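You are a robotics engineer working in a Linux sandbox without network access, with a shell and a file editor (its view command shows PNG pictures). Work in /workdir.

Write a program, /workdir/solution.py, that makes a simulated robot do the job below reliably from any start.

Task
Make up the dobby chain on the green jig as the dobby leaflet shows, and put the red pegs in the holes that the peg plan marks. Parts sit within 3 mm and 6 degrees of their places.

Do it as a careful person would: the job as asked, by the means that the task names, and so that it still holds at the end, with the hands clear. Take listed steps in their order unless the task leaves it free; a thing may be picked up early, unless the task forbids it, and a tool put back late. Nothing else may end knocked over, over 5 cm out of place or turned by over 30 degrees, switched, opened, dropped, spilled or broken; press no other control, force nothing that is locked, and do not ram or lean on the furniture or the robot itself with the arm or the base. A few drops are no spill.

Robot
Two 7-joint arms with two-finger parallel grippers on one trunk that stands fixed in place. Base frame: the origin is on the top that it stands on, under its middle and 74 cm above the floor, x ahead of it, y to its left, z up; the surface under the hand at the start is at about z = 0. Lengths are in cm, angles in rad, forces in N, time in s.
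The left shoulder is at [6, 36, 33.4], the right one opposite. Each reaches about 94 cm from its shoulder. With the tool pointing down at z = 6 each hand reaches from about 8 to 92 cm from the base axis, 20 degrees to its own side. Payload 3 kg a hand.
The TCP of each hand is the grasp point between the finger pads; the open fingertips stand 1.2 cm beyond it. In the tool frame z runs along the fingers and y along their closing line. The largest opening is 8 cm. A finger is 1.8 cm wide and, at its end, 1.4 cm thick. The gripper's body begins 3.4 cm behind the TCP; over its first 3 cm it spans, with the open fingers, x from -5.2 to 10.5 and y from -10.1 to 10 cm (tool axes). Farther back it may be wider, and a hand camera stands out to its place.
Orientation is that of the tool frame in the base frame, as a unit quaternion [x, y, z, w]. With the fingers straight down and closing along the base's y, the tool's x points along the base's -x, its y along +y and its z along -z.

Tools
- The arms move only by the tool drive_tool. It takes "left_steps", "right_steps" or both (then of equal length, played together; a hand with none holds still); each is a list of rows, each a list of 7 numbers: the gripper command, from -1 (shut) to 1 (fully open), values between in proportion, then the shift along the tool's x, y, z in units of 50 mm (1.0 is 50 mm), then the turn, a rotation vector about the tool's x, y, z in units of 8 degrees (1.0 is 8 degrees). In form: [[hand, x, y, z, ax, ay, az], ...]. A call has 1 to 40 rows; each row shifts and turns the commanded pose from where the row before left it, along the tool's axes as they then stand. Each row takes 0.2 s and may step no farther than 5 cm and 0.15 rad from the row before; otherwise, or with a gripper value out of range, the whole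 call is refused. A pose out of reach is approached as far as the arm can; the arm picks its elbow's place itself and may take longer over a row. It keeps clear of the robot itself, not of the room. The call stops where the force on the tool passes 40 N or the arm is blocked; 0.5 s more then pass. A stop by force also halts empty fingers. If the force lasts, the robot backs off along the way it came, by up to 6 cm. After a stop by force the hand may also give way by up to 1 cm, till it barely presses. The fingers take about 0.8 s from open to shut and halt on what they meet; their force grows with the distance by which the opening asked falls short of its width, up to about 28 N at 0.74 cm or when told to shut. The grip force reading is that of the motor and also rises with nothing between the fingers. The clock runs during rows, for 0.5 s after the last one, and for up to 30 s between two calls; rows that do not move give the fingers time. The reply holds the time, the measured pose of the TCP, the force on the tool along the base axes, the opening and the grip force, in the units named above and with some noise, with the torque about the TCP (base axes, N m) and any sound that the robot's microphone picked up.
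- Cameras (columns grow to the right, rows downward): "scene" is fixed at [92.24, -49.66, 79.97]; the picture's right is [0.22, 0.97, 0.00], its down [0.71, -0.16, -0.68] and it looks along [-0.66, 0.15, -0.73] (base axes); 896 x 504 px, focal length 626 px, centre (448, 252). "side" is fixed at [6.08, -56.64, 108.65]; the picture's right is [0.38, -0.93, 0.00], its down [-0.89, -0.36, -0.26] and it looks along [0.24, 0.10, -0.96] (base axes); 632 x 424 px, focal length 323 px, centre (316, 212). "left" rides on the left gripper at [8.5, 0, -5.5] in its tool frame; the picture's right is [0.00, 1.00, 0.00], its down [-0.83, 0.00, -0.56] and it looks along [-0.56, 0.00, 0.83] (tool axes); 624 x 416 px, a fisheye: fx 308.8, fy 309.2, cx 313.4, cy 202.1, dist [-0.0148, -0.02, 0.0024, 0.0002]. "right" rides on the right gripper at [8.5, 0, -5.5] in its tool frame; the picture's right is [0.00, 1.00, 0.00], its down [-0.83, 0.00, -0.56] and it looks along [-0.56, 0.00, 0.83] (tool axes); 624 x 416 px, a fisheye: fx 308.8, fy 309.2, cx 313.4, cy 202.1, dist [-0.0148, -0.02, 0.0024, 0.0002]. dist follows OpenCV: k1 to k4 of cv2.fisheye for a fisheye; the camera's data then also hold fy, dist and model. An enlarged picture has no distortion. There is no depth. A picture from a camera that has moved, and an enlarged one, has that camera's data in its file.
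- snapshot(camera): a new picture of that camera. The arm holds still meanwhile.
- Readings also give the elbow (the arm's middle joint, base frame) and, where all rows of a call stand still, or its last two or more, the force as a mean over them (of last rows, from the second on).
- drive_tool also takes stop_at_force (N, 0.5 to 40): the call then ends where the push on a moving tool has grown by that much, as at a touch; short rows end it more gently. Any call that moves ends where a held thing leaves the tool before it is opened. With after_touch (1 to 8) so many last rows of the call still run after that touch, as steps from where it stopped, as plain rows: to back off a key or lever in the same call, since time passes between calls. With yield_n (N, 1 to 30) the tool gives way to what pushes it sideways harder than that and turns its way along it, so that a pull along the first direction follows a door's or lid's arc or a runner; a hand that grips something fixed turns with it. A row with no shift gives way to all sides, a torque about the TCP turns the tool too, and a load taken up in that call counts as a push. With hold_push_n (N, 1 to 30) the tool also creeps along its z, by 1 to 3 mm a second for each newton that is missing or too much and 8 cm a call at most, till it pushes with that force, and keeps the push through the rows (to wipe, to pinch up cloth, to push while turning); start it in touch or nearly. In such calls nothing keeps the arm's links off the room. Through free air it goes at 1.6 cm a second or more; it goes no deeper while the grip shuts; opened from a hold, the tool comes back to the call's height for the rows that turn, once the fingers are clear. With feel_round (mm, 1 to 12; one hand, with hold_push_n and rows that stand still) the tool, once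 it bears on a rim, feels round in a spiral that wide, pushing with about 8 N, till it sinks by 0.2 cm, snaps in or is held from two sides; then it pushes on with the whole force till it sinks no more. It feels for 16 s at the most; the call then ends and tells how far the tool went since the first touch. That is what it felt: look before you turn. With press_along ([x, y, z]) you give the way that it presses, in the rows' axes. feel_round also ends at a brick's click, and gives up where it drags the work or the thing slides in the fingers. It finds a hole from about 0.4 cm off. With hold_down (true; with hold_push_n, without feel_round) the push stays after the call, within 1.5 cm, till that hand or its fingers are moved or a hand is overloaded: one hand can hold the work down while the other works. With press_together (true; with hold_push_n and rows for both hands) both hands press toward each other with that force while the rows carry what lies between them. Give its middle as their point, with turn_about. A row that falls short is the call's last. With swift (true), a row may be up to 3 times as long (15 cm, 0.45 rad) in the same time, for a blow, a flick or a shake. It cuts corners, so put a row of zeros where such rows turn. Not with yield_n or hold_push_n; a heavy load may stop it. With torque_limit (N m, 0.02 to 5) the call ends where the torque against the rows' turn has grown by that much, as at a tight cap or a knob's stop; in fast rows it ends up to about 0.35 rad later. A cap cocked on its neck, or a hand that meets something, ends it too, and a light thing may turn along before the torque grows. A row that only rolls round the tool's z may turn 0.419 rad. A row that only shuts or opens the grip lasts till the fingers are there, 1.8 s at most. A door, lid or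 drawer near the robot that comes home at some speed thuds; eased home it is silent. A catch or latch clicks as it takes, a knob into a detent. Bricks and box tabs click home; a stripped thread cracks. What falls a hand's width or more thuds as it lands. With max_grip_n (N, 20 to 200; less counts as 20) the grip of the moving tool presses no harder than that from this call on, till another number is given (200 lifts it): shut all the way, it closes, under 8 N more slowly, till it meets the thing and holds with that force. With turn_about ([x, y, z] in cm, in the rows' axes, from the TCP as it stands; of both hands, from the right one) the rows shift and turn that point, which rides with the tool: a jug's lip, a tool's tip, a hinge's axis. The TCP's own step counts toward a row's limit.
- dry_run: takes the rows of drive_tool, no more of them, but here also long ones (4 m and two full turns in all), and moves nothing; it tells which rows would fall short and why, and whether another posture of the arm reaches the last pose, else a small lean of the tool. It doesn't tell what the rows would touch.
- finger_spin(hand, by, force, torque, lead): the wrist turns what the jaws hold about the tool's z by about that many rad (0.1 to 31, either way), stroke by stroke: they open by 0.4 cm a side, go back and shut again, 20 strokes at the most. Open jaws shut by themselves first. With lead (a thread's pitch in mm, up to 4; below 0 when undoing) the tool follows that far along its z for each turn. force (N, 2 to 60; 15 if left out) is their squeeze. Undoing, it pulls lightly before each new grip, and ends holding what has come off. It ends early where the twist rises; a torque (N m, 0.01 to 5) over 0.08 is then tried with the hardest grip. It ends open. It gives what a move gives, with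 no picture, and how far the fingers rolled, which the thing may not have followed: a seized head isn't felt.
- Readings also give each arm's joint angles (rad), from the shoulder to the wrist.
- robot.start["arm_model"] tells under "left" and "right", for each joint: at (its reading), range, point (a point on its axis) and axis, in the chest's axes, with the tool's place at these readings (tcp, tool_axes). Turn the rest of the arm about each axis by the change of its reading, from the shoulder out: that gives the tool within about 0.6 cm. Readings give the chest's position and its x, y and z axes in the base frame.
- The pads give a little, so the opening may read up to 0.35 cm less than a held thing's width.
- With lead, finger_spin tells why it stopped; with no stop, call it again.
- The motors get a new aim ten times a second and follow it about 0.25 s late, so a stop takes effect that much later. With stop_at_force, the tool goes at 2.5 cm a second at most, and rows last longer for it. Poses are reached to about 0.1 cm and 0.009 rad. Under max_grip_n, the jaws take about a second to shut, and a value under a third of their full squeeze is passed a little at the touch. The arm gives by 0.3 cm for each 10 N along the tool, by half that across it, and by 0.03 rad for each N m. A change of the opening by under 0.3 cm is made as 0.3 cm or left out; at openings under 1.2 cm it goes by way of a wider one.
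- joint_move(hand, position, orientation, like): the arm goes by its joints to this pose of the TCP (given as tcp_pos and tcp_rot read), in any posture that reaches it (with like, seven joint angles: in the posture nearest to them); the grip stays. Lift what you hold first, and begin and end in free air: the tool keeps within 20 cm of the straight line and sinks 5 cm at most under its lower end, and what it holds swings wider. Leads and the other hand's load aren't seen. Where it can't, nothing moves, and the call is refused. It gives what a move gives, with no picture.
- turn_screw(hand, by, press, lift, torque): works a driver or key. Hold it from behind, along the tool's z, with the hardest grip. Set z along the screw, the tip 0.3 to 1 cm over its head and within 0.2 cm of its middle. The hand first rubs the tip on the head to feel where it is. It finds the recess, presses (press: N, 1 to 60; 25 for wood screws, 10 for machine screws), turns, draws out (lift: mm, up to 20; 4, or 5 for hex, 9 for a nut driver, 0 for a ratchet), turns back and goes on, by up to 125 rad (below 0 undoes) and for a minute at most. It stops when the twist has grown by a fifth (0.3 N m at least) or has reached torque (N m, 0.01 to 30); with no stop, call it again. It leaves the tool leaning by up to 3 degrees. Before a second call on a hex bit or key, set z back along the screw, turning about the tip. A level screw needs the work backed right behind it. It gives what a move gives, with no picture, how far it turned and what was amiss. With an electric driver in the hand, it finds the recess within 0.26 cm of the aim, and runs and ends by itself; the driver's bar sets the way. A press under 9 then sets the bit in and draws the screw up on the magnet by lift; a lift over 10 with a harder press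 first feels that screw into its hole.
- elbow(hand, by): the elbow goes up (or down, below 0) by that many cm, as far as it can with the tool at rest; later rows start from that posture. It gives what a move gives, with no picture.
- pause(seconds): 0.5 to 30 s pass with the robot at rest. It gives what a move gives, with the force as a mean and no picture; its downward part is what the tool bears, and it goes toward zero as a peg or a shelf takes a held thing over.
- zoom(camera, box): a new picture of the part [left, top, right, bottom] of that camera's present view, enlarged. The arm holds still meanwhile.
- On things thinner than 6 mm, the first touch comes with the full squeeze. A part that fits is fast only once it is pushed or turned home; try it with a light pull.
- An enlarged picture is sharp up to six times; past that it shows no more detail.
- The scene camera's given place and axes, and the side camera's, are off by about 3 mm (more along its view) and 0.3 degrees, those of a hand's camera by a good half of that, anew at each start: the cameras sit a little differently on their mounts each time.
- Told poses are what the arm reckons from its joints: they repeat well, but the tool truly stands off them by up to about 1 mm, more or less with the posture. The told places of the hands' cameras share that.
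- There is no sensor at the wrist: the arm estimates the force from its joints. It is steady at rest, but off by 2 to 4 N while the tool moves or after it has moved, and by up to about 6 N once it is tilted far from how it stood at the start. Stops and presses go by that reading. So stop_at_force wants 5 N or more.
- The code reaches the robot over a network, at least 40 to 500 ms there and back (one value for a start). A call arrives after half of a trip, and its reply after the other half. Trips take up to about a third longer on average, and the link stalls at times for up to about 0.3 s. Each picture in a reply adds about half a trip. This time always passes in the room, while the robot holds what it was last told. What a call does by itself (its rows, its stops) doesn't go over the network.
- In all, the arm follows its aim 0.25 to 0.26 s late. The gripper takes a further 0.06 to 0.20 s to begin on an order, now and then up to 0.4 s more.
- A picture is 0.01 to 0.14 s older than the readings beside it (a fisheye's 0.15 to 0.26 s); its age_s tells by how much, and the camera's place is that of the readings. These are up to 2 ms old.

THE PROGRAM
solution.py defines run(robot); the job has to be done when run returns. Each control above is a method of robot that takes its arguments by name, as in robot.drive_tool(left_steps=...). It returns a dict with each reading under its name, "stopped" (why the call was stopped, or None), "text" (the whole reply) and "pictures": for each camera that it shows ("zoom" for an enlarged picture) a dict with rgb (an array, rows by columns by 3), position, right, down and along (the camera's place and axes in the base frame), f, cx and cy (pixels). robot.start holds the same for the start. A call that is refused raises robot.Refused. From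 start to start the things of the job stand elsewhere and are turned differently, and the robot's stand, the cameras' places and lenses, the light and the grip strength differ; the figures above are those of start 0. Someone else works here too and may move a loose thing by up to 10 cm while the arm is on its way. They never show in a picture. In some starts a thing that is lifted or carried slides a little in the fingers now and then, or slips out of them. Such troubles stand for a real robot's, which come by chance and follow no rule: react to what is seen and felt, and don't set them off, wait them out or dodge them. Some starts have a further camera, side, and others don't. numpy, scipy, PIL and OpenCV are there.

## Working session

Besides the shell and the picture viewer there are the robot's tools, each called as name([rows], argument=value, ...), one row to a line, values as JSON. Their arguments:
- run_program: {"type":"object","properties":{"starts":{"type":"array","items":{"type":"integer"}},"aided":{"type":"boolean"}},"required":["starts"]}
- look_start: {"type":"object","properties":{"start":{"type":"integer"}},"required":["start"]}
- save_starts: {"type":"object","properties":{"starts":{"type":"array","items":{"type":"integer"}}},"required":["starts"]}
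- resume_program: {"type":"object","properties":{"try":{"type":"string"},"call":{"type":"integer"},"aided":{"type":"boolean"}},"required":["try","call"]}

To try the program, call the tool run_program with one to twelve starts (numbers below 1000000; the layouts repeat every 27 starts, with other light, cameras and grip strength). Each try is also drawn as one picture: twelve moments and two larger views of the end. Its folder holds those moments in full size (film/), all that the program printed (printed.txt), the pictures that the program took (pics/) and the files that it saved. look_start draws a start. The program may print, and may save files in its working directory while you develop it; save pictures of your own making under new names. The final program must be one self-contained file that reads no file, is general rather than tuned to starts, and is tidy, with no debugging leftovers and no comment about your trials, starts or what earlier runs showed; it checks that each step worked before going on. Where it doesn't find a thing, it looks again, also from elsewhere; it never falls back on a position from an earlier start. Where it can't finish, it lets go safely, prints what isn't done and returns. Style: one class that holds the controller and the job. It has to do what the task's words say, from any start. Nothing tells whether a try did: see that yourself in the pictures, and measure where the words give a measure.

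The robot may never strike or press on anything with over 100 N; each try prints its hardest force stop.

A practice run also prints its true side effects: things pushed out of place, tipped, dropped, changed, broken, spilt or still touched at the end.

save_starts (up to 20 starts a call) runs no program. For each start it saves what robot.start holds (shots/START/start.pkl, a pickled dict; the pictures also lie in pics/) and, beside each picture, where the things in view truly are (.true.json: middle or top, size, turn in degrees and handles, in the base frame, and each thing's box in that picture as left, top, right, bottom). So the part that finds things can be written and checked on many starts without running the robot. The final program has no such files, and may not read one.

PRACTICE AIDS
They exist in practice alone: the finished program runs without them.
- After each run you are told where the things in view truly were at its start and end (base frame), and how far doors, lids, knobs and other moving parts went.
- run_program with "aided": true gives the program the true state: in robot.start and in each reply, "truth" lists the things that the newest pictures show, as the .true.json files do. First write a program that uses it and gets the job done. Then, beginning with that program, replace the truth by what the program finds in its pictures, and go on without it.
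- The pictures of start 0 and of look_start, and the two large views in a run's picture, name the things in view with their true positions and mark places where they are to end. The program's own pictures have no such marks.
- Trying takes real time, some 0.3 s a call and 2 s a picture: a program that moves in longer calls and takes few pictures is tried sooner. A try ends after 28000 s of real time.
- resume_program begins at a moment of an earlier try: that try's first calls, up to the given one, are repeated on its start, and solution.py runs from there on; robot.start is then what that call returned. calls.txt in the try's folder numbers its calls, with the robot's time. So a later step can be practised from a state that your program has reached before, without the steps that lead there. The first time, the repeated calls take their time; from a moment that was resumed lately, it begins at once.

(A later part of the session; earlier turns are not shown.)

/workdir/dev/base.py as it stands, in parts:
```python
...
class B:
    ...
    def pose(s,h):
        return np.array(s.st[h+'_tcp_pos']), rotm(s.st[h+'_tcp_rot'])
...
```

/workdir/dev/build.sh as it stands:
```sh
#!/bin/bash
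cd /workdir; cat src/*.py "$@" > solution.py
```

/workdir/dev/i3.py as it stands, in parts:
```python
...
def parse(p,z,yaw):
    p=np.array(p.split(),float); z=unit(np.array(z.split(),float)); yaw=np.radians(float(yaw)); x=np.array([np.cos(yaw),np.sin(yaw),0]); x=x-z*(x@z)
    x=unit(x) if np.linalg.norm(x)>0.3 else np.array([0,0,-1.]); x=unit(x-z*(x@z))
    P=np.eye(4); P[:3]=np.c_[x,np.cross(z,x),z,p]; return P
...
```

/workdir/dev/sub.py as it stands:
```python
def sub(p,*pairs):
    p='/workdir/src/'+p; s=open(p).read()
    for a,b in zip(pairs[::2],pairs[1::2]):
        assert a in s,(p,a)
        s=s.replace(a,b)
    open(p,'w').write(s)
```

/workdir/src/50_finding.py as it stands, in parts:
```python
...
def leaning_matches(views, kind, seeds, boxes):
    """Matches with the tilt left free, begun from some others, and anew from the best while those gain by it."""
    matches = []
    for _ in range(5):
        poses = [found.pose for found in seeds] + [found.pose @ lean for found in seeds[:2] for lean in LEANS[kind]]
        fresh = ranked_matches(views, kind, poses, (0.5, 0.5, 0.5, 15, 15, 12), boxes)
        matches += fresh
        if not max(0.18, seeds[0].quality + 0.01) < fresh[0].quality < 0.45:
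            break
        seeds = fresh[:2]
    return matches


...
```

```bash
cd /workdir && cat src/10_head.py src/40_things.py; cat dev/dbg.py | head -120; cat dev/r17.py
```

```text
"""Make up the dobby chain on the green jig and peg it as the peg plan shows.

Lengths are in cm and poses are 4x4 matrices in the base frame.
"""
from itertools import product
from types import SimpleNamespace as Record

import cv2
import numpy as np
from scipy import ndimage
from scipy.spatial import ConvexHull
from scipy.spatial.distance import cdist
from scipy.spatial.transform import Rotation


# ---------------------------------------------------------------- geometry

X, Y, Z = np.eye(3)


def shift(x=0.0, y=0.0, z=0.0):
    pose = np.eye(4)
    pose[:3, 3] = x, y, z
    return pose


def turn(axis, degrees):
    i, j = {"x": (1, 2), "y": (2, 0), "z": (0, 1)}[axis]
    pose = np.eye(4)
    pose[i, i] = pose[j, j] = np.cos(np.radians(degrees))
    pose[j, i] = np.sin(np.radians(degrees))
    pose[i, j] = -pose[j, i]
    return pose


def inverse(pose):
    return np.linalg.inv(pose)


def yaw_of(pose):
    return np.degrees(np.arctan2(pose[1, 0], pose[0, 0]))


def carry(pose, points):
    """Points of a frame, or of a stack of frames, in the parent frame."""
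    return np.asarray(points) @ np.swapaxes(pose[..., :3, :3], -1, -2) + pose[..., None, :3, 3]


def unit(vectors):
    return vectors / np.maximum(np.linalg.norm(vectors, axis=-1, keepdims=True), 1e-9)


def difference(start, goal):
    """Shift and rotation vector, in base axes, from one pose to another."""
    spin = goal[..., :3, :3] @ np.swapaxes(start[..., :3, :3], -1, -2)
    return goal[..., :3, 3] - start[..., :3, 3], Rotation.from_matrix(spin).as_rotvec()


def between(start, goal, count):
    """Evenly spaced poses from start to goal, both included."""
    way, spin = difference(start, goal)
    share = np.linspace(0, 1, count)[:, None]
    poses = np.tile(start, (count, 1, 1))
    poses[:, :3, 3] += share * way
    poses[:, :3, :3] = Rotation.from_rotvec(share * spin).as_matrix() @ start[:3, :3]
    return poses


def lattice(*axes):
    return np.array(list(product(*axes)), float)


def box(pose, half, rounding=0.0):
    return Record(pose=pose, half=np.array(half, float) - rounding, rounding=rounding)


def block(xs, ys, zs, rounding=0.0):
    """A box along the axes, given by its limits."""
    limits = np.array([xs, ys, zs], float)
    return box(shift(*limits.mean(1)), np.ptp(limits, axis=1) / 2, rounding)


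def moved(pose, boxes):
    return [Record(pose=pose @ b.pose, half=b.half, rounding=b.rounding) for b in boxes]


def box_distance(points, boxes, reach=np.inf):
    """Signed distance of each point to the nearest box; boxes beyond reach may be left out."""
    flat = points.reshape(-1, 3)
    low, high = flat.min(0, initial=np.inf), flat.max(0, initial=-np.inf)
    nearest = np.full(len(flat), 1e3)
    for b in boxes:
        axes, centre = b.pose[:3, :3], b.pose[:3, 3]
        extent = np.abs(axes) @ b.half + b.rounding + reach
        if np.all(centre + extent > low) and np.all(centre - extent < high):
            over = np.abs((flat - centre) @ axes) - b.half
            outside = np.maximum(over, 0)
            distance = np.sqrt(np.einsum("ij,ij->i", outside, outside))
            inside = distance == 0
            distance[inside] = over[inside].max(1)
            np.minimum(nearest, distance - b.rounding, out=nearest)
    return nearest.reshape(points.shape[:-1])


def clearance(poses, balls, boxes):
    """For each pose of a body made of balls (x, y, z, radius), its least distance to the boxes."""
    return (box_distance(carry(poses, balls[..., :3]), boxes, 8.0) - balls[..., 3]).min(-1)


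def balls_at(points, radius):
    return np.c_[points, np.full(len(points), radius)]


# ---------------------------------------------------------------- the things of the job

def ring(radius, z, x=0.0, y=0.0, count=24):
    angles = np.linspace(0, 2 * np.pi, count, endpoint=False)
    return np.c_[x + radius * np.cos(angles), y + radius * np.sin(angles), np.full(count, z)]


def piece(colour, spacing, *corners, normal=None):
    """A convex piece of a model; a flat one has a normal and shows only from that side."""
    return Record(colour=colour, spacing=spacing, corners=np.vstack(corners), normal=normal)


def link_rim(z, inset=0.0):
    return np.vstack([ring(0.43 - inset, z, x, y, 16) for x in (-1.59, 1.59) for y in (-0.16, 0.16)])


LAG_HALF = np.array([10.8, 1.3, 0.9])
PEG_HOLES = np.array([7.0, 4.2, 1.4, -1.4, -4.2, -7.0])
PIN_HOLES = lattice((-9.6, 9.6), (-0.7, 0.7))
LAG_HOLES = ([piece("dark", 0.17, ring(0.38, 0.9, x), normal=Z) for x in PEG_HOLES]
             + [piece("dark", 0.15, ring(0.225, 0.9, x, y), normal=Z) for x, y in PIN_HOLES])
LAG_TOP = [piece("wood", 0.3, lattice((-1, 1), (-1, 1), (1,)) * LAG_HALF, normal=Z)] + LAG_HOLES
# Each part has its origin in its middle and z up as it sits in the chain; long parts lie along x.
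# The rounded edges of links and pegs are set a little inward, where pictures show them.
MODELS = {
    "lag": [piece("wood", 0.6, lattice((-1, 1), (-1, 1), (-1, 1)) * LAG_HALF)] + LAG_HOLES,
    "link": [piece("brass", 0.2, link_rim(0.22), link_rim(1.05), link_rim(1.09, 0.04)),
             piece("brass", 0.2, link_rim(1.09, 0.02), normal=Z), piece("brass", 0.2, link_rim(0.22), normal=-Z)]
            + [piece("brass", 0.2, lattice((-1.9, 1.9), (0.59 * side,), (0.22, 1.08)), normal=side * Y)
               for side in (-1, 1)]
            + [piece("warm", 0.2, ring(0.185, 0.2, x, 0, 12), ring(0.185, -0.95, x, 0, 12),
                     ring(0.09, -1.1, x, 0, 12)) for x in (-1.5, 1.5)],
    "peg": [piece("red", 0.12, ring(0.6, -0.38), ring(0.6, 1.64), ring(0.55, 1.74), ring(0.44, 1.78)),
            piece("wood", 0.12, ring(0.35, -0.4), ring(0.35, -1.62), ring(0.2, -1.8))],
    "jig": [piece("green", 1.5, lattice((-11.1, 9.4), (-12.2, 12.2), (0, 1.8))),
            piece("pale", 0.4, lattice((-10.9, -9.05), (-10, 10), (1.8,)), normal=Z)],
    "rack": [piece("brown", 0.8, lattice((-10.5, 10.5), (-3.95, 3.95), (0, 2.3)))]}
# A card's origin is under the middle of its lower edge; x runs back and the face leans that way.
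CARD_FACE = shift(z=0.3) @ turn("y", -60)
CARD_SIZES = {"leaflet": (29.7, 42.0), "plan": (20.4, 19.4)}
MODELS.update({name: [piece("pale", 0.8, carry(CARD_FACE, lattice((0, high), (-wide / 2, wide / 2), (0, -0.1))))]
               for name, (high, wide) in CARD_SIZES.items()})
# The marks of the peg plan: rows from the numbers upward, columns 1 to 6.
PLAN_MARKS = carry(CARD_FACE, lattice(4.8 + 3.47 * np.arange(4), 2.76 * (2.5 - np.arange(6)), (0,)))
# The finger pads of the open hand as its camera sees them, traced on the planes of their faces.
PAD_OUTLINE = np.array([(-0.86, -0.61), (0.79, -1.48), (2.31, -1.48), (2.31, -0.31), (0.74, 1.04),
                        (-0.31, 1.07), (-0.79, 0.79), (-0.89, 0.24)])
PAD_OFFSET = {"right": 0.0, "left": 0.09}
PADS = [piece("dark", 0.15, np.insert(PAD_OUTLINE, 1, side * 4.0, 1)) for side in (-1, 1)]

SLOTS = np.array([-6.6, -2.2, 2.2, 6.6])
BODIES = {
    "lag": [box(np.eye(4), LAG_HALF, 0.4)],
    "link": [block((-2, 2), (-0.6, 0.6), (0.2, 1.1), 0.2), block((-1.75, 1.75), (-0.3, 0.3), (-1.1, 0.6), 0.2)],
    "peg": [block((-0.6, 0.6), (-0.6, 0.6), (-1.9, 2.0), 0.58)],
    "jig": [block((-11.1, 9.4), (-12.2, 12.2), (-1, 1.8)), block((-1.1, 1.1), (-14.2, 14.2), (-1, 0.3)),
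            block((-0.5, 0.5), (-13.7, 13.7), (-1, 0.7)),
            block((-8.6, 8.6), (10.9, 12.2), (0, 2.8)), block((-8.6, 8.6), (-12.2, -10.9), (0, 2.8))]
           + [block((x - 0.85, x + 0.85), (y - 1.2, y + 1.2), (0, 2.6))
              for x in (-8.5, -4.4, 0, 4.4, 8.5) for y in (-9.2, 9.2)],
    "rack": [block((-10.6, 10.6), (-4.05, 4.05), (-1, 2.35))]}
BODIES.update({name: moved(CARD_FACE, [block((-1, high), (-wide / 2, wide / 2), (-3, 0.05))])
               + [block((1, high * 0.6), (-wide / 2, wide / 2), (-1, 1.5))]
               for name, (high, wide) in CARD_SIZES.items()})

# The ways a part may rest, by the height of its coloured body over the ground: that body's
# footprint and the poses that go with it. A pose that reaches below the ground needs a hole.
RESTS = {
    "lag": [(1.8, (21.6, 2.6), [shift(z=0.9), shift(z=0.9) @ turn("x", 180)]
             + [shift(z=1.3) @ turn("x", roll) for roll in (90, -90)])],
    "link": [(1.75, (4.0, 1.2), [shift(z=1.1)]),
             (0.55, (4.0, 1.1), [shift(z=-0.2), shift(z=1.1) @ turn("x", 180)]
              + [turn("z", yaw) @ shift(0, 0.65, 0.59) @ turn("x", 90) for yaw in (0, 180)])],
    "peg": [(2.0, (1.2, 1.2), [shift(z=1.8), shift(z=0.4)]),
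            (0.6, (2.2, 1.2), [turn("z", yaw) @ shift(-0.7, 0, 0.6) @ turn("y", 90) for yaw in (0, 180)])]}
KINDS = ("lag", "link", "peg")
COLOURS = {"lag": "wood", "link": "brass", "peg": "red"}
# Turns that leave a part as it was.
SPINS = {kind: np.array([turn("z", yaw) for yaw in range(0, 360, step)])
         for kind, step in zip(KINDS, (180, 180, 15))}
# Turns of a link about the length of its bar, by their angles.
LINK_ROLLS = {roll: shift(z=0.65) @ turn("x", roll) @ shift(z=-0.65) for roll in (-90, -50, 50, 90, 180)}
# Moves after which a part looks much as before.
LOOK_ALIKES = {"lag": [shift(1.4 * n) for n in range(-6, 7) if n], "link": [LINK_ROLLS[180]], "peg": []}
# Ways in which a part that is propped on something may lean.
LEANS = {"lag": [],
         "link": [*LINK_ROLLS.values(), *(turn(axis, lean) for axis in "yz" for lean in (-25, 25))],
         "peg": [shift(z=0.7) @ turn(axis, lean) @ shift(z=-0.7) for axis in "xy" for lean in (-35, 35)]}
PART_BALLS = {"lag": balls_at(lattice(np.linspace(-10, 10, 11), (0,), (0,)), 1.6),
              "link": balls_at(lattice((-1.3, 0, 1.3), (0,), (-0.4, 0.5)), 0.8),
              "peg": balls_at(lattice((0,), (0,), (-1.2, 0, 1.2)), 0.7)}
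# How far a part goes down from where it first meets its slot or holes.
SEAT_DEPTH = {"lag": 0.75, "link": 1.3, "peg": 1.4}


def body(*things):
    """The boxes that some parts, or places for parts, take up."""
    return [b for thing in things for b in moved(thing.pose, BODIES[thing.kind])]


def lowest(kind, pose):
    return min(carry(pose, part.corners)[:, 2].min() for part in MODELS[kind])


TABLE_RESTS = {kind: [rest for _, _, rests in RESTS[kind] for rest in rests if lowest(kind, rest) > -0.1]
               for kind in KINDS}


def grasp_table(kind, *families):
    """Tool poses in a part's frame, without those that only differ by a spin of the part.

    A family gives the faces that the pads hold, points, the closing line, the way down, how far the
    fingers reach down past the point, a penalty and the pitches of the tool about the closing line.
    """
    table = []
    for faces, points, closing, down, reach, penalty, pitches in families:
        for number, pitch, side in product(range(len(points)), pitches, (1, -1)):
            attitude = np.eye(4)
            attitude[:3, :3] = np.c_[np.cross(closing, down) * side, np.multiply(closing, side), down]
            corner = 0.9 * np.abs(turn("y", pitch)[2, :3]).sum()
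            pads = shift(*points[number]) @ attitude @ shift(z=reach - corner)
            pose = pads @ turn("y", pitch) @ PADS_TO_TOOL
            if all(np.abs(SPINS[kind] @ known.pose - pose).max((1, 2)).min() > 1e-6 for known in table):
                table.append(Record(pose=pose, pads=pads, pitch=pitch, faces=faces, width=np.ptp(faces @ closing),
                                    penalty=penalty + 0.6 * number + (pitch / 32) ** 2))
    return sorted(table, key=lambda grasp: grasp.penalty)


# Points on the pairs of faces by which parts can be held.
LAG_FLANKS = lattice(np.linspace(-10.8, 10.8, 37), (-1.3, 1.3), (-0.9, -0.3, 0.3, 0.9))
LAG_FLATS = lattice(np.linspace(-10.8, 10.8, 37), (-1.3, -0.45, 0.45, 1.3), (-0.9, 0.9))
LINK_FLANKS = lattice(np.linspace(-1.6, 1.6, 9), (-0.575, 0.575), (0.2, 0.65, 1.1))
LINK_ENDS = lattice((-2, 2), (-0.1, 0.1), (0.2, 0.65, 1.1))
LINK_FLATS = lattice(np.linspace(-1.2, 1.2, 7), (-0.5, 0, 0.5), (0.25, 1.1))
PEG_HEAD = lattice((0,), (-0.6, 0.6), np.linspace(-0.4, 1.7, 8))
PEG_SHANK = lattice((0,), (-0.35, 0.35), np.linspace(-1.6, -0.8, 5))
PEG_ENDS = lattice((0,), (0,), (-1.8, 1.8))
GRASPS = {
    "lag": grasp_table(
        "lag",
        (LAG_FLANKS, lattice((0, 3, 6, 8), (0,), (0.9,)), Y, -Z, 0.8, 0, (0, -15, 15, 30)),
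        (LAG_FLANKS, lattice((3, 6), (0,), (0,)), Y, Z, 0.4, 2, (0, 20)),
        (LAG_FLATS, lattice((3, 6), (0,), (0,)), Z, Y, 0.2, 2, (0, 20))),
    "link": grasp_table(
        "link",
        (LINK_FLANKS, lattice((0, 0.5, 1.05), (0,), (1.1,)), Y, -Z, 0.72, 0, (0, -15, 15, 30, 44)),
        (LINK_FLANKS, lattice((1.05, 0), (0,), (1.1,)), Y, Z, -0.15, 2.5, (0, -15, 20, 40)),
        (LINK_FLANKS, lattice((1.05, 1.7), (0,), (1.1,)), Y, Z, -0.42, 5, (0,)),
        (LINK_FLANKS, lattice((2,), (0,), (0.68,)), Y, -X, 0.85, 3, (0,)),
        (LINK_ENDS, lattice((0,), (0, 0.5), (1.1,)), X, -Z, 0.72, 2, (0, -15, 15, 30, 44)),
        (LINK_ENDS, lattice((0,), (0, 0.5), (1.1,)), X, Z, -0.15, 1.5, (0, -15, 20, 40)),
        (LINK_ENDS, lattice((0,), (0,), (0.68, 0.2, 1.15)), X, Y, 0.43, 1.5, (0, -15, 20, 40)),
        (LINK_FLATS, lattice((0,), (0,), (0.68,)), Z, Y, 0.43, 2, (0, -15, 20))),
    "peg": grasp_table(
        "peg",
        (PEG_HEAD, lattice((0,), (0,), (1.8,)), Y, -Z, 1.5, 0, (0, -20, -30, 15, 30, 42, 49, 54)),
        (PEG_HEAD, lattice((0,), (0,), (1.8,)), Y, -Z, 0.9, 1.5, (0, 20, 40)),
        (PEG_HEAD, lattice((0,), (0,), (1.1,)), Y, X, 0.46, 0.5, (38, 46, 54)),
        (PEG_HEAD, lattice((0,), (0,), (-0.3,)), Y, X, 0.46, 2, (0, -15, 20, 40, 50)),
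        (PEG_SHANK, lattice((0,), (0,), (-1.6,)), Y, X, 0.46, 6, (0, -15, -20, 40)),
        (PEG_ENDS, lattice((0,), (0,), (0,)), Z, X, 0.46, 3.5, (0, 20, 40, 50)))}


def chain_places(jig, marks):
    """Where the parts belong, each with the slots and spots of the holes that take it."""
    slots = [jig @ shift(x, 0, 2.7) @ turn("z", 90) for x in SLOTS]
    places = [("lag", slot, []) for slot in slots]
    for end, row in product((9.6, -9.6), range(3)):
        places.append(("link", jig @ shift(SLOTS[row] + 2.2, end, 3.4),
                       [(slots[row], (end, -0.7, 0.9)), (slots[row + 1], (end, 0.7, 0.9))]))
    for row, column in np.argwhere(marks):
        places.append(("peg", jig @ shift(SLOTS[row], PEG_HOLES[column], 4.0),
                       [(slots[row], (PEG_HOLES[column], 0, 0.9))]))
    return [Record(kind=kind, pose=pose, holes=holes) for kind, pose, holes in places]


def aligned(kind, pose, like):
    """The pose of a part, spun so as to be as near to another as it can."""
    spun = pose @ SPINS[kind]
    return spun[np.argmax((spun[:, :3, :3] * like[:3, :3]).sum((1, 2)))]


def sits_in(place, pose):
    way, spin = difference(place.pose, aligned(place.kind, pose, place.pose))
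    askew = np.linalg.norm(spin[:2] if place.kind == "peg" else spin)
    return (np.hypot(*way[:2]) < 0.6 and abs(way[2]) < 0.4 * SEAT_DEPTH[place.kind]
            and askew < (0.04 if place.kind == "lag" else 0.2))


def unmoved(part, pose):
    """Whether a part that is seen in this pose lies as it did."""
    if part.place:
        return sits_in(part.place, pose)
    before, now = (carry(either, PART_BALLS[part.kind][:, :3]) for either in (part.pose, pose))
    return cdist(before, now).min(1).max() < 0.4




# ================================================================ development add-on
import pickle, time, traceback
np.set_printoptions(precision=2, suppress=True, linewidth=200)
DBG = Record(n=0, out=None, views=None, truth={}, me=None, shots=0, deep=0, stops=[])


def log(*a):
    print(f"[{DBG.n}]", *a, file=DBG.out, flush=True)


def brief(pose):
    return f"{pose[:3, 3]} z{pose[:3, 2]} yaw{np.degrees(np.arctan2(pose[1, 0], pose[0, 0])):.1f}"


_call = DobbyChain.call
def call(self, control, **arguments):
    DBG.n += 1
    try:
        r = _call(self, control, **arguments)
    except self.robot.Refused as e:
        log("!! refused", control, e, np.array(arguments.get("like", [])), self.posture(arguments.get("hand", "right"))); raise
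    hand = arguments.get("hand") or arguments.get("camera") or ("left" if "left_steps" in arguments else "right")
    if control in ("drive_tool", "joint_move"):
        extra = {k: v for k, v in arguments.items() if k in ("stop_at_force", "feel_round")}
        log("   ", control[:5], hand, len(arguments.get(hand + "_steps", [])), extra or "", np.array(r[hand + "_tcp_pos"]), "w", r[hand + "_width"],
            "F", np.array(r[hand + "_contact_force"]), "t", r["time"], r["stopped"] or "")
        if "short" in r["text"]:
            log("!! short", r["text"][r["text"].index("short") - 40:][:200])
        if r["stopped"] and not extra:
            DBG.stops.append((DBG.n, r["stopped"][:50]))
    if control in ("zoom", "snapshot"):
        DBG.truth = r.get("truth", [])
    return r
DobbyChain.call = call

_develop = DobbyChain.develop
def develop(self, hand, view, tool):
    view = _develop(self, hand, view, tool)
    view.n = DBG.n
    d = {k: v for k, v in vars(view).items() if k not in ("maps", "smooth", "rgb")}
    d.update(hand=hand, tool=tool, cast=self.cast[hand], truth=DBG.truth, width=self.width(hand), error=self.camera_error[hand], load=self.load[hand],
             jpg=cv2.imencode(".jpg", view.rgb[..., ::-1], [cv2.IMWRITE_JPEG_QUALITY, 96, cv2.IMWRITE_JPEG_SAMPLING_FACTOR, cv2.IMWRITE_JPEG_SAMPLING_FACTOR_444])[1])
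    pickle.dump(("view", d), DBG.views); DBG.views.flush()
    return view
DobbyChain.develop = develop

NAMES = {"lag": "dobby lag", "link": "brass link", "peg": "dobby peg"}
def versus(kind, pose):
    near = [t for t in DBG.truth if t["name"] == NAMES[kind] and np.linalg.norm(np.array(t["centre"]) - pose[:3, 3]) < 2]
    t = min(near, key=lambda t: np.linalg.norm(np.array(t["centre"]) - pose[:3, 3]), default=None)
    return "" if t is None else f"| err {pose[:3, 3] - t['centre']} tyaw {t.get('yaw')} ttilt {t.get('tilt')}"

_fit = fit
def fit(views, pose, model, freedom, reaches, boxes=(), axes=np.eye(3)):
    r = _fit(views, pose, model, freedom, reaches, boxes, axes)
    if not DBG.deep:
        name = next((k for k, m in MODELS.items() if m is model), "top" if model is LAG_TOP else "pads")
        way, spin = difference(pose, r.pose)
        log("  fit", name, f"q{r.quality:.2f} n{r.count} moved", way, np.degrees(spin), versus(name, r.pose) if name in NAMES else "")
        pickle.dump(("fit", dict(n=DBG.n, views=[getattr(v, "n", -1) for v in views], name=name, pose=pose, freedom=freedom, reaches=reaches, boxes=boxes, axes=axes, result=r.pose)), DBG.views)
    return r

def wrap(name, before=None, after=None, deep=False):
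    inner = getattr(DobbyChain, name)
    def outer(self, *a, **k):
        log(name, before(self, *a) if before else "")
        t = time.process_time(); DBG.deep += deep
        try:
            r = inner(self, *a, **k)
        except RuntimeError as e:
            log("!!", name, e); raise
        finally:
            DBG.deep -= deep
        if after:
            log(name, f"done {time.process_time() - t:.1f}s", after(self, r, *a))
        return r
    setattr(DobbyChain, name, outer)

def keep(self):
    pickle.dump(("state", dict(n=DBG.n, **{k: getattr(self, k) for k in ("jig", "tall", "low", "parts", "places", "load", "active", "cast", "camera_error")},
                               reading={k: v for k, v in self.reading.items() if k != "pictures"})), DBG.views); DBG.views.flush()
    return ""

def listing(self, *a):
    keep(self)
    return "".join(f"\n      {p.kind} {brief(p.pose)} {'SEATED' if p.place else ''}" for p in self.parts)

def plan(st):
    return f"{st.hand} w{st.grasp.width} pitch{np.degrees(np.arccos(np.clip(-st.grasp.pose[2, 2], -1, 1))):.0f} gap{st.gap:.2f} tool {brief(st.tool)}"

wrap("calibrate", lambda s, h: h, lambda s, r, h: f"{s.cast[h]} {s.camera_error[h]}")
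wrap("locate_jig", None, lambda s, r: brief(r))
wrap("read_plan", None, lambda s, r, p: r.astype(int).tolist())
wrap("blind_spot_views", None, lambda s, r, *a: len(r))
wrap("survey", None, listing, deep=True)
wrap("inspect", lambda s, p, *a: f"{p.kind} {brief(p.pose)}", lambda s, r, p, *a: f"{brief(p.pose)} {'sure' if p.certain else 'UNSURE'} {'' if any(p is o for o in s.parts) else 'GONE'} {versus(p.kind, p.pose)}")
wrap("next_pick", lambda s, k: k + keep(s), lambda s, r, k: r and brief(r[0].pose) + " " + plan(r[1]))
wrap("pick", lambda s, p, st: plan(st))
wrap("gauge", None, lambda s, r, h, *a: f"tool in part {brief(s.load[h].pose)}")
wrap("hand_over", lambda s, *a: keep(s))
wrap("insert", lambda s, h, st: f"{st.place.pose[:3, 3]} {plan(st)}" + keep(s), lambda s, r, *a: r)
wrap("sight", None, lambda s, r, h, p, t: f"target-place {(r - p.pose)[:3, 3]} held-target {(s.held(h) - r)[:3, 3]}")
wrap("rest", lambda s, h, *a: h + keep(s), lambda s, r, h, *a: "")
wrap("loosen", lambda s, p: f"{p.kind} {brief(p.pose)}" + keep(s), lambda s, r, p: r)
wrap("set_aside", lambda s, p: f"{p.kind} {brief(p.pose)}" + keep(s), lambda s, r, p: r)
wrap("rake", lambda s, p: f"{p.kind} {brief(p.pose)}" + keep(s), lambda s, r, p: r)
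wrap("push", lambda s, p, st: f"{st.hand} draw {st.draw} cost {st.cost:.1f} tool {brief(st.tool)}", lambda s, r, p, st: brief(p.pose))


_route = DobbyChain.route
def route(self, hand, goal, margin):
    r = _route(self, hand, goal, margin)
    if r is None:
        log("!! no route", hand, margin, self.posture(hand), goal, self.posture(OTHER[hand])); keep(self)
    return r
DobbyChain.route = route


# r17.py RUN n... : repeat the inspections that ended at these calls with the present source
exec(open('/workdir/dev/d3.py').read())
import re,time
np.set_printoptions(precision=2,suppress=True,linewidth=200)
name=sys.argv[1]; L=runlog(name); lines=open(f'/workdir/runs/{name}/dbg.txt').read().split('\n')
for n in map(int,sys.argv[2:]):
    i=max(k for k,l in enumerate(lines) if l.startswith(f'[{n}] inspect done'))
    j=max(k for k in range(i) if re.match(r'\[\d+\] inspect (link|peg|lag)',lines[k])); n0=int(lines[j][1:].split(']')[0]); kind=lines[j].split()[2]
    V=[view(name,k) for k in L.views if n0<k<=n]
    F=[f for f in L.fits if f.n==n and f.name==kind]
    nums=[float(x) for x in re.findall(r'-?\d+\.?\d*',lines[j].split(kind)[1])]
    if F: pose=F[0].pose
    else:
        z=unit(np.array(nums[3:6])); x=np.array([np.cos(np.radians(nums[6])),np.sin(np.radians(nums[6])),0]); x=unit(x-z*(x@z)); pose=shift(*nums[:3]); pose[:3,:3]=np.c_[x,np.cross(z,x),z]
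    d=[s for s in L.states if s['n']>=n][0]; c=DobbyChain(Record(start=d['reading'])); vars(c).update(d)
    c.parts=[p for p in c.parts if p.place or np.linalg.norm((p.pose-pose)[:2,3])>3]
    part=Record(kind=kind,pose=pose,place=None,certain=False); c.parts.append(part); c.views_of=lambda *a:V
    _d=distinct; got=[]
    def distinct(k,m,*a): got[:]=sorted(m,key=lambda f:-f.quality)[:4]; return _d(k,m,*a)
    t=time.time(); c.inspect(part); distinct=_d
    tr=min((t for v in V for t in v.truth if t['name'].endswith(kind) and t['centre'][2]!=3.4),key=lambda t:np.linalg.norm(np.array(t['centre'])-pose[:3,3]),default=None)
    print(n,len(V),'from',pose[:3,3],'->',part.pose[:3,3],'x',part.pose[:3,0],'z',part.pose[:3,2],part.certain,any(p is part for p in c.parts),'truth',tr and (tr['centre'],tr['tilt']),'%.1fs'%(time.time()-t))
    for f in got[:3]: print('      %.2f'%f.quality,f.pose[:3,3],f.pose[:3,0],f.pose[:3,2])
```

```bash
cd /workdir && cp -r src dev/src_044pre && python3 - <<'E'
exec(open('dev/sub.py').read())
sub('40_things.py', "for roll in (-90, -50, 50, 90, 180)}", "for roll in (-135, -90, -60, -30, 30, 60, 90, 135, 180)}")
sub('50_finding.py', "< fresh[0].quality < 0.45:", "< fresh[0].quality < 0.5:")
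E
dev/build.sh; head -20 dev/d3.py; time python3 dev/r17.py 043_start135 1045 1062 1300
```

```text
exec(open('/workdir/dev/data.py').read())
exec(''.join(open(f).read() for f in sorted(glob.glob('/workdir/src/[6-8]*.py'))))
_C={}
def runlog(name):
    if name not in _C:
        f=open(f'/workdir/runs/{name}/views.pkl','rb'); L=Record(views={},fits=[],states=[])
        while True:
            try: k,d=pickle.load(f)
            except Exception: break
            if k=='view': L.views[d['n']]=d
            elif k=='fit': L.fits.append(Record(**d))
            else: L.states.append(d)
        _C[name]=L
    return _C[name]
def view(name,n):
    v=Record(**runlog(name).views[n]); v.rgb=np.ascontiguousarray(cv2.imdecode(v.jpg,1)[...,::-1])
    v.smooth=cv2.GaussianBlur(v.rgb.astype(np.float32),(0,0),0.7); v.cast=np.r_[v.cast,5.3 if (name,v.hand)==('029_start25','right') else 4.6][:3]; v.maps=colour_maps(v.rgb,v.cast)
    v.blocks=hand_blocks(v.tool,v.width)
    return v
def restore(name,n):
1045 3 from [ 28.93 -24.85   2.9 ] -> [ 29.21 -27.02   3.72] x [-0.38  0.31 -0.87] z [0.13 0.95 0.28] True True truth ([29.3, -27.0, 3.6], 73) 10.1s
      0.47 [ 29.21 -27.02   3.72] [-0.38  0.31 -0.87] [0.13 0.95 0.28]
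      0.47 [ 29.21 -27.02   3.72] [-0.38  0.31 -0.87] [0.13 0.95 0.28]
      0.46 [ 29.21 -27.02   3.72] [ 0.38 -0.31  0.87] [0.14 0.95 0.28]
1062 3 from [ 29.5  -26.72   1.6 ] -> [ 29.5  -26.72   1.6 ] x [-0.76  0.65  0.  ] z [0. 0. 1.] False False truth ([29.3, -27.0, 3.6], 73) 9.2s
      0.27 [ 29.54 -27.36   3.03] [-0.67  0.62 -0.41] [0.37 0.75 0.55]
      0.27 [ 30.06 -26.81   2.31] [-0.71  0.67 -0.22] [-0.42 -0.15  0.9 ]
      0.26 [ 29.73 -26.54   2.03] [-0.65  0.66  0.37] [-0.01 -0.5   0.86]
1300 3 from [ 29.25 -24.59   2.9 ] -> [ 29.71 -26.5    3.54] x [-0.43  0.35 -0.83] z [-0.81  0.26  0.53] False True truth ([29.3, -27.0, 3.6], 73) 13.5s
      0.31 [ 29.71 -26.5    3.54] [-0.43  0.35 -0.83] [-0.81  0.26  0.53]
      0.31 [ 29.76 -26.56   3.19] [-0.53  0.48 -0.7 ] [-0.72  0.18  0.67]
      0.31 [ 29.64 -26.45   3.56] [-0.46  0.41 -0.79] [-0.76  0.28  0.59]
real	0m34.190s
user	0m34.023s
sys	0m0.284s
```

```bash
cd /workdir && cat src/70_planning.py
```

```text
    # ------------------------------------------------------------ choosing how to move a part

    def stance(self, hand, kind, option, boxes):
        """A tool option with the way in to it and a posture to start from, or None."""
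        tool, bulk = option.tool, laden(kind, option.grasp)
        if not len(postures_for(hand, tool)):
            return None
        over = shift(z=3.8) @ tool
        rise = max(HOVER_HEIGHT - (carry(over, bulk[:, :3])[:, 2] - bulk[:, 3]).min(), 2.5)
        drawn = between(tool, shift(*option.draw) @ tool, 4 if option.draw.any() else 1)
        balls = hand_balls(option.opening)
        slants = [np.zeros(2), unit((self.jig - tool)[:2, 3]), 1.3 * unit(from_column(tool[:3, 3]))]
        for slant in slants + ([-unit(tool[:2, 2])] if tool[2, 2] > -0.97 else []):
            hover = shift(*rise * slant, rise) @ over
            path = np.concatenate([between(hover, over, 3), between(over, tool, 3)[1:2], drawn[1:]])
            if clearance(path, balls, boxes).min() < 0:
                continue
            starts = self.free_postures(hand, hover, bulk)
            starts = postures = np.vstack([starts[:3], starts[3::len(starts) // 6 + 1]])
            for pose in (*path[1:3], *drawn):
                postures = follow(hand, postures, pose)
                reached = np.isfinite(postures[:, 0])
                if reached.any():
                    reached[reached] = self.room(hand, postures[reached], PALM_BALLS, close=True,
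                                                 opening=min(option.opening + 1, 8)) > 0
                starts, postures = starts[reached], postures[reached]
            if len(starts):
                strain = np.maximum(awkwardness(starts), awkwardness(postures))
                return Record(**vars(option), hand=hand, over=over, posture=starts[strain.argmin()],
                              strain=0.5 * strain.min())
        return None

    def cheapest(self, hands, kind, options, boxes, onward=None):
        """The best stance among the options; onward prices what follows it, None meaning no way."""
        def guess(hand, option):
            shunned = sum(failed == hand and np.abs(tool - option.tool)[:3, :3].max() < 0.3
                          and np.abs(tool - option.tool).max() < 1.5 for failed, tool in self.setbacks)
            shunned += sum(grasp is option.grasp for grasp in self.let_downs)
            return (option.cost + option.grasp.penalty + reach_cost(hand, option.tool)
                    + 0.3 * (hand != self.active) + 3 * shunned)

        found, barred = [], set()
        ranked = sorted(((guess(*pair), *pair) for pair in product(hands, options)), key=lambda entry: entry[0])
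        for price, hand, option in ranked[:500]:
            if len(found) >= 5 or any(price > best.price - 1.0 for best in found):
                break
            stance = (hand, id(option.grasp)) not in barred and self.stance(hand, kind, option, boxes)
            if stance:
                rest = onward(hand, option.grasp) if onward else Record(price=0.0)
                if rest is None:
                    barred.add((hand, id(option.grasp)))
                else:
                    stance.price = price + stance.strain + rest.price
                    found.append(stance)
        return min(found, key=lambda best: best.price, default=None)

    def way_on(self, hand, kind, grasp, way):
        """The plan for going on in one of the WAYS with a part held like this, or None."""
        key = hand, id(grasp), way
            planner = {"seat": self.plan_seat, "pass": self.plan_pass, "rest": self.plan_rest}[way]
            self.known[key] = planner(hand, kind, grasp)

    def plan_seat(self, hand, kind, grasp):
        places = self.open_places(kind)
        boxes = self.obstacles(but=[part for part in self.loose(kind) if not (self.load[hand] and self.on_jig(part))])
        options = placings(kind, grasp, np.reshape([place.pose for place in places], (-1, 4, 4)), boxes)
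        for option in options:
            option.place = places[option.number]
        return self.cheapest([hand], kind, options, boxes)

    def rest_options(self, kind, grasp, rests):
        poses, costs = clear_poses(kind, rests, self.jig, self.obstacles()[1:])
        options = placings(kind, grasp, poses, self.obstacles())
        for option in options:
            option.cost += costs[option.number]
        return options

    def plan_rest(self, hand, kind, grasp):
        return self.cheapest([hand], kind, self.rest_options(kind, grasp, TABLE_RESTS[kind]), self.obstacles())

    def choose_rest(self, hand):
        """How to lay the held part on the table so that it is most easily brought from there to its place.

        Where the grasp allows none of its ways to rest, it goes down as it hangs from the upright hand.
        """
        load, boxes, self.known = self.load[hand], self.obstacles(), {}
        kind, hanging = load.kind, DOWN @ inverse(load.pose)
        for rests in (TABLE_RESTS[kind], [shift(z=max(-lowest(kind, hanging), FINGER_TIP + 0.2)) @ hanging]):
            options, stances = self.rest_options(kind, load, rests), []
            while len(stances) < 10 and (stance := self.cheapest([hand], kind, options, boxes)):
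                lying = Record(kind=kind, pose=stance.tool @ inverse(load.pose))
                if self.plan_pick(lying, "seat", boxes):
                    return stance
                passing = self.plan_pick(lying, "pass", boxes)
                stance.price += (passing.price if passing else 30) + self.random.uniform(0, 3)
                stances.append(stance)
                options = [option for option in options if option.number != stance.number]
            if stances:
                return min(stances, key=lambda stance: stance.price)
        raise RuntimeError(f"no spot was found to lay a {kind} on")

    def plan_rake(self, hand, grasp, part, strokes):
        boxes = self.obstacles(but=[part] + self.loose("lag"))
        options = placings("lag", grasp, np.array([stroke.pose for stroke in strokes]), boxes)
        for option in options:
            option.draw, option.cost = strokes[option.number].draw, option.cost + strokes[option.number].cost
        return self.cheapest([hand], "lag", options, boxes)

    def plan_pass(self, giver, kind, held):
        for grasp in GRASPS[kind]:
            tools = second_grasps(kind, held, grasp) if grasp.pose[2, 2] < -0.5 else ()
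            rest = len(tools) and self.way_on(OTHER[giver], kind, grasp, "seat")
            for taken in tools if rest else ():
                meeting = self.meeting(giver, kind, held, taken)
                if meeting:
                    meeting.grasp = Record(pose=taken, width=grasp.width)
                    meeting.price = grasp.penalty + rest.price
                    return meeting
        return None

    def meeting(self, giver, kind, held, taken):
        """Postures of both arms from which a part can pass from one to the other, or None."""
        taker, bulk = OTHER[giver], laden(kind, held)
        spots = [(36, np.clip(self.jig[1, 3] + side, -14, 20), z) for side, z in ((24, 24), (-24, 24), (24, 34))]
        for pose in meeting_poses(giver, held.pose, taken, spots):
            giving, taking = pose @ held.pose, pose @ taken
            for offer in self.free_postures(giver, giving, bulk)[:1]:
                arm = whole_arm(giver, offer, bulk)
                for wait in self.free_postures(taker, taking @ shift(z=-STAND_OFF), COARSE_HAND, arm)[:1]:
                    take, leave = follow(taker, wait, taking), follow(giver, offer, giving @ shift(z=-STAND_OFF))
                    strain = awkwardness(np.vstack([offer, wait, take, leave]))
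                    if np.all(strain < 4) and min(
                            self.room(taker, take, COARSE_HAND, arm[:len(ARM_BALLS)], close=True),
                            self.room(giver, offer, COARSE_HAND, whole_arm(taker, take)[:len(ARM_BALLS)], close=True),
                            self.room(giver, leave, COARSE_HAND, whole_arm(taker, take), close=True)) > 0:
                        return Record(offer=offer, wait=wait)
        return None

    def plan_pick(self, part, way, boxes, onward=None):
        """How to take a part so as to go on in one of the WAYS, or with whatever onward prices."""
        grasps = [grasp for grasp in GRASPS[part.kind] if way != "seat" or grasp.pose[2, 2] < -0.5]
        best = None
        for most in (np.zeros(5), WRIGGLES[way]):
            if best is None or best.gap < 0.4:
                options = [option for grasp in grasps for option in takings(part.kind, grasp, part.pose, boxes, most)]
                best = self.cheapest(HANDS, part.kind, options, boxes,
                                     onward or (lambda hand, grasp: self.way_on(hand, part.kind, grasp, way)))
        return best

    def chain_to_come(self, kinds):
        return body(*[place for kind in kinds for place in self.open_places(kind)])

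    def loose(self, *kinds):
        return [part for part in self.parts if part.kind in kinds and not part.place]

    def on_jig(self, part):
        return part.pose[2, 3] > 2 and box_distance(part.pose[None, :3, 3], moved(self.jig, BODIES["jig"][:1]))[0] < 4

    def leeway_of(self, part):
        foot = np.r_[part.pose[:2, 3], lowest(part.kind, part.pose) + 0.4]
        return leeway(foot[None], self.obstacles(but=self.loose(*KINDS)))[0]

    def stranded(self, part):
        """Whether a loose part is in the way of the growing chain, or is or would be put out of reach."""
        earlier, middle = KINDS[:KINDS.index(part.kind)], part.pose[None, :3, 3]
        if box_distance(middle, moved(self.jig, BODIES["jig"][:1]))[0] > 11 and self.leeway_of(part) > 3:
            return False
        if self.on_jig(part) and self.chain_to_come(earlier):
            return True
        self.known = {}
        soon = self.obstacles(but=[part] + self.loose(*earlier)) + self.chain_to_come(earlier)
        late = self.obstacles(but=self.loose(*KINDS)) + self.chain_to_come([*earlier, part.kind])
        return not self.plan_pick(part, "seat", soon) and (self.on_jig(part) or not self.plan_pick(part, "rest", late))

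    def lightest_stack(self, part, within):
        """The seated lag so near to a part that is the least work to take out, after all that sits in it."""
        stacks = [[other for kind in ("peg", "link") for other in self.parts if other.kind == kind and other.place
                   and any(slot is lag.place.pose for slot, _ in other.place.holes)] + [lag]
                  for lag in self.parts if lag.kind == "lag" and lag.place
                  and box_distance(part.pose[None, :3, 3], body(lag))[0] < within]
        return min(stacks, key=len, default=[])

    def failures(self, part):
        return sum(np.linalg.norm((tool - part.pose)[:2, 3]) < 2.5 for _, tool in self.setbacks)

    def next_pick(self, kind):
        """The loose part to take next and how, or None.

        What lies on the jig or has to be reached over it goes first, then parts that need a slanted or
        endwise grasp while there is still room round their places; hemmed-in parts and hand-overs wait.
        """
        def turn_of(plan):
            part, stance = plan
            urgent = clearance(stance.tool, PALM_BALLS, self.chain_to_come([kind])) < 0.5
            return (stance.cost - 0.7 * stance.grasp.penalty + 0.3 * (stance.hand != self.active)
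                    - 10 * self.on_jig(part) - 6 * urgent + 3 * self.failures(part) + 8 * (not part.certain))

        self.known = {}
        for way in WAYS:
            plans = [(part, self.plan_pick(part, way, self.obstacles(but=[part]))) for part in self.loose(kind)]
            plans = [plan for plan in plans if plan[1]]
            if plans:
                return min(plans, key=turn_of)
        return None
```

```bash
cd /workdir && cat > dev/r20.py <<'E'
src=open('/workdir/dev/r17.py').read()
src=src.replace("name=sys.argv[1]", """_rm=ranked_matches
def ranked_matches(views,kind,poses,freedom,boxes):
    r=_rm(views,kind,poses,freedom,boxes)
    print('   round',len(poses),' | '.join('%.2f %s %s'%(f.quality,f.pose[:3,0],f.pose[:3,2]) for f in r[:3]))
    return r
name=sys.argv[1]""")
exec(src)
E
python3 dev/r20.py 043_start135 1062 1300
```

```text
   round 6 0.36 [-0.71  0.7   0.  ] [0. 0. 1.] | 0.34 [-0.71  0.7   0.  ] [0. 0. 1.] | 0.29 [ 0.72 -0.7   0.  ] [-0.7  -0.72  0.  ]
   round 32 0.42 [-0.71  0.7  -0.14] [-0.29 -0.11  0.95] | 0.41 [-0.68  0.68  0.27] [-0.   -0.37  0.93] | 0.41 [-0.7   0.68 -0.22] [-0.37 -0.08  0.92]
   round 28 0.42 [-0.71  0.67 -0.22] [-0.42 -0.15  0.9 ] | 0.41 [-0.65  0.66  0.37] [-0.01 -0.5   0.86] | 0.40 [-0.69  0.68  0.27] [-0.06 -0.42  0.91]
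1062 3 from [ 29.5  -26.72   1.6 ] -> [ 29.5  -26.72   1.6 ] x [-0.76  0.65  0.  ] z [0. 0. 1.] False False truth ([29.3, -27.0, 3.6], 73) 9.3s
      0.27 [ 29.54 -27.36   3.03] [-0.67  0.62 -0.41] [0.37 0.75 0.55]
      0.27 [ 30.06 -26.81   2.31] [-0.71  0.67 -0.22] [-0.42 -0.15  0.9 ]
      0.26 [ 29.73 -26.54   2.03] [-0.65  0.66  0.37] [-0.01 -0.5   0.86]
   round 5 0.35 [-0.67  0.74  0.  ] [0. 0. 1.] | 0.27 [-0.67  0.74  0.  ] [0. 0. 1.] | 0.26 [ 0.67 -0.74  0.  ] [-0.74 -0.67  0.  ]
   round 31 0.42 [-0.65  0.74  0.19] [-0.07 -0.3   0.95] | 0.41 [-0.64  0.7  -0.31] [-0.5  -0.07  0.86] | 0.40 [-0.65  0.76  0.07] [-0.04 -0.12  0.99]
   round 28 0.44 [-0.64  0.74  0.19] [-0.12 -0.34  0.93] | 0.42 [-0.64  0.73  0.24] [-0.13 -0.41  0.9 ] | 0.42 [-0.65  0.75  0.13] [-0.14 -0.29  0.95]
   round 28 0.45 [-0.64  0.74  0.19] [-0.15 -0.37  0.92] | 0.44 [-0.65  0.75  0.09] [-0.07 -0.18  0.98] | 0.41 [-0.65  0.76  0.08] [-0.04 -0.14  0.99]
1300 3 from [ 29.25 -24.59   2.9 ] -> [ 29.71 -26.5    3.54] x [-0.43  0.35 -0.83] z [-0.81  0.26  0.53] False True truth ([29.3, -27.0, 3.6], 73) 13.3s
      0.31 [ 29.71 -26.5    3.54] [-0.43  0.35 -0.83] [-0.81  0.26  0.53]
      0.31 [ 29.76 -26.56   3.19] [-0.53  0.48 -0.7 ] [-0.72  0.18  0.67]
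      0.31 [ 29.64 -26.45   3.56] [-0.46  0.41 -0.79] [-0.76  0.28  0.59]
```

```bash
cd /workdir && cp dev/src_044pre/*.py src/ && dev/build.sh dev/dbg.py && python3 -c "import ast;ast.parse(open('solution.py').read())" && cat dev/ev.sh dev/lg.sh && sed -n 120,200p dev/dbg.py
```

```text
# ev.sh run [from line] [n lines]: the events of a run
grep -E '^\[[0-9]+\] (push|rake done|inspect done|set_aside done|loosen|pick [lr]|insert done|rest [lr]|hand_over|survey done|!!)|stopped' runs/$1/dbg.txt | grep -v -E "stop_at_force': 8.*force|!! no route" | sed -E 's/ +/ /g; s/done [0-9.]+s/done/; s/\[ /[/g; s/ \]/]/g' | tail -n +${2:-1} | head -${3:-60} | cut -c1-${4:-150}
#!/bin/bash
# lg.sh run from to : log lines between call numbers, without chatter
awk -v a=$2 -v b=$3 '/^\[/{n=substr($1,2)+0} n>=a&&n<=b' /workdir/runs/$1/dbg.txt | grep -v -E "^(left|right)_|\] (gauge|sight|pick) $" | sed -E 's/stopped in row ([0-9]+) \((left|right) hand\): the force on the tool changed.*/TOUCH r\1/; s/ +/ /g' | cut -c1-${4:-170}

def run(robot):
    DBG.out, DBG.views = open("dbg.txt", "w"), open("views.pkl", "wb")
    me = DobbyChain(robot)
    try:
        me.work()
    except Exception:
        print(traceback.format_exc()[-900:])
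    print("calls", DBG.n, "time", me.reading["time"], "cpu", round(time.process_time()), "stops", DBG.stops[:3], *[f"{k}:{open('dbg.txt').read().count(k)}" for k in ("feel_round", "refused", "no route", "] hand_over", "] push done", "] survey done")])
    DBG.out.close(); DBG.views.close()
```

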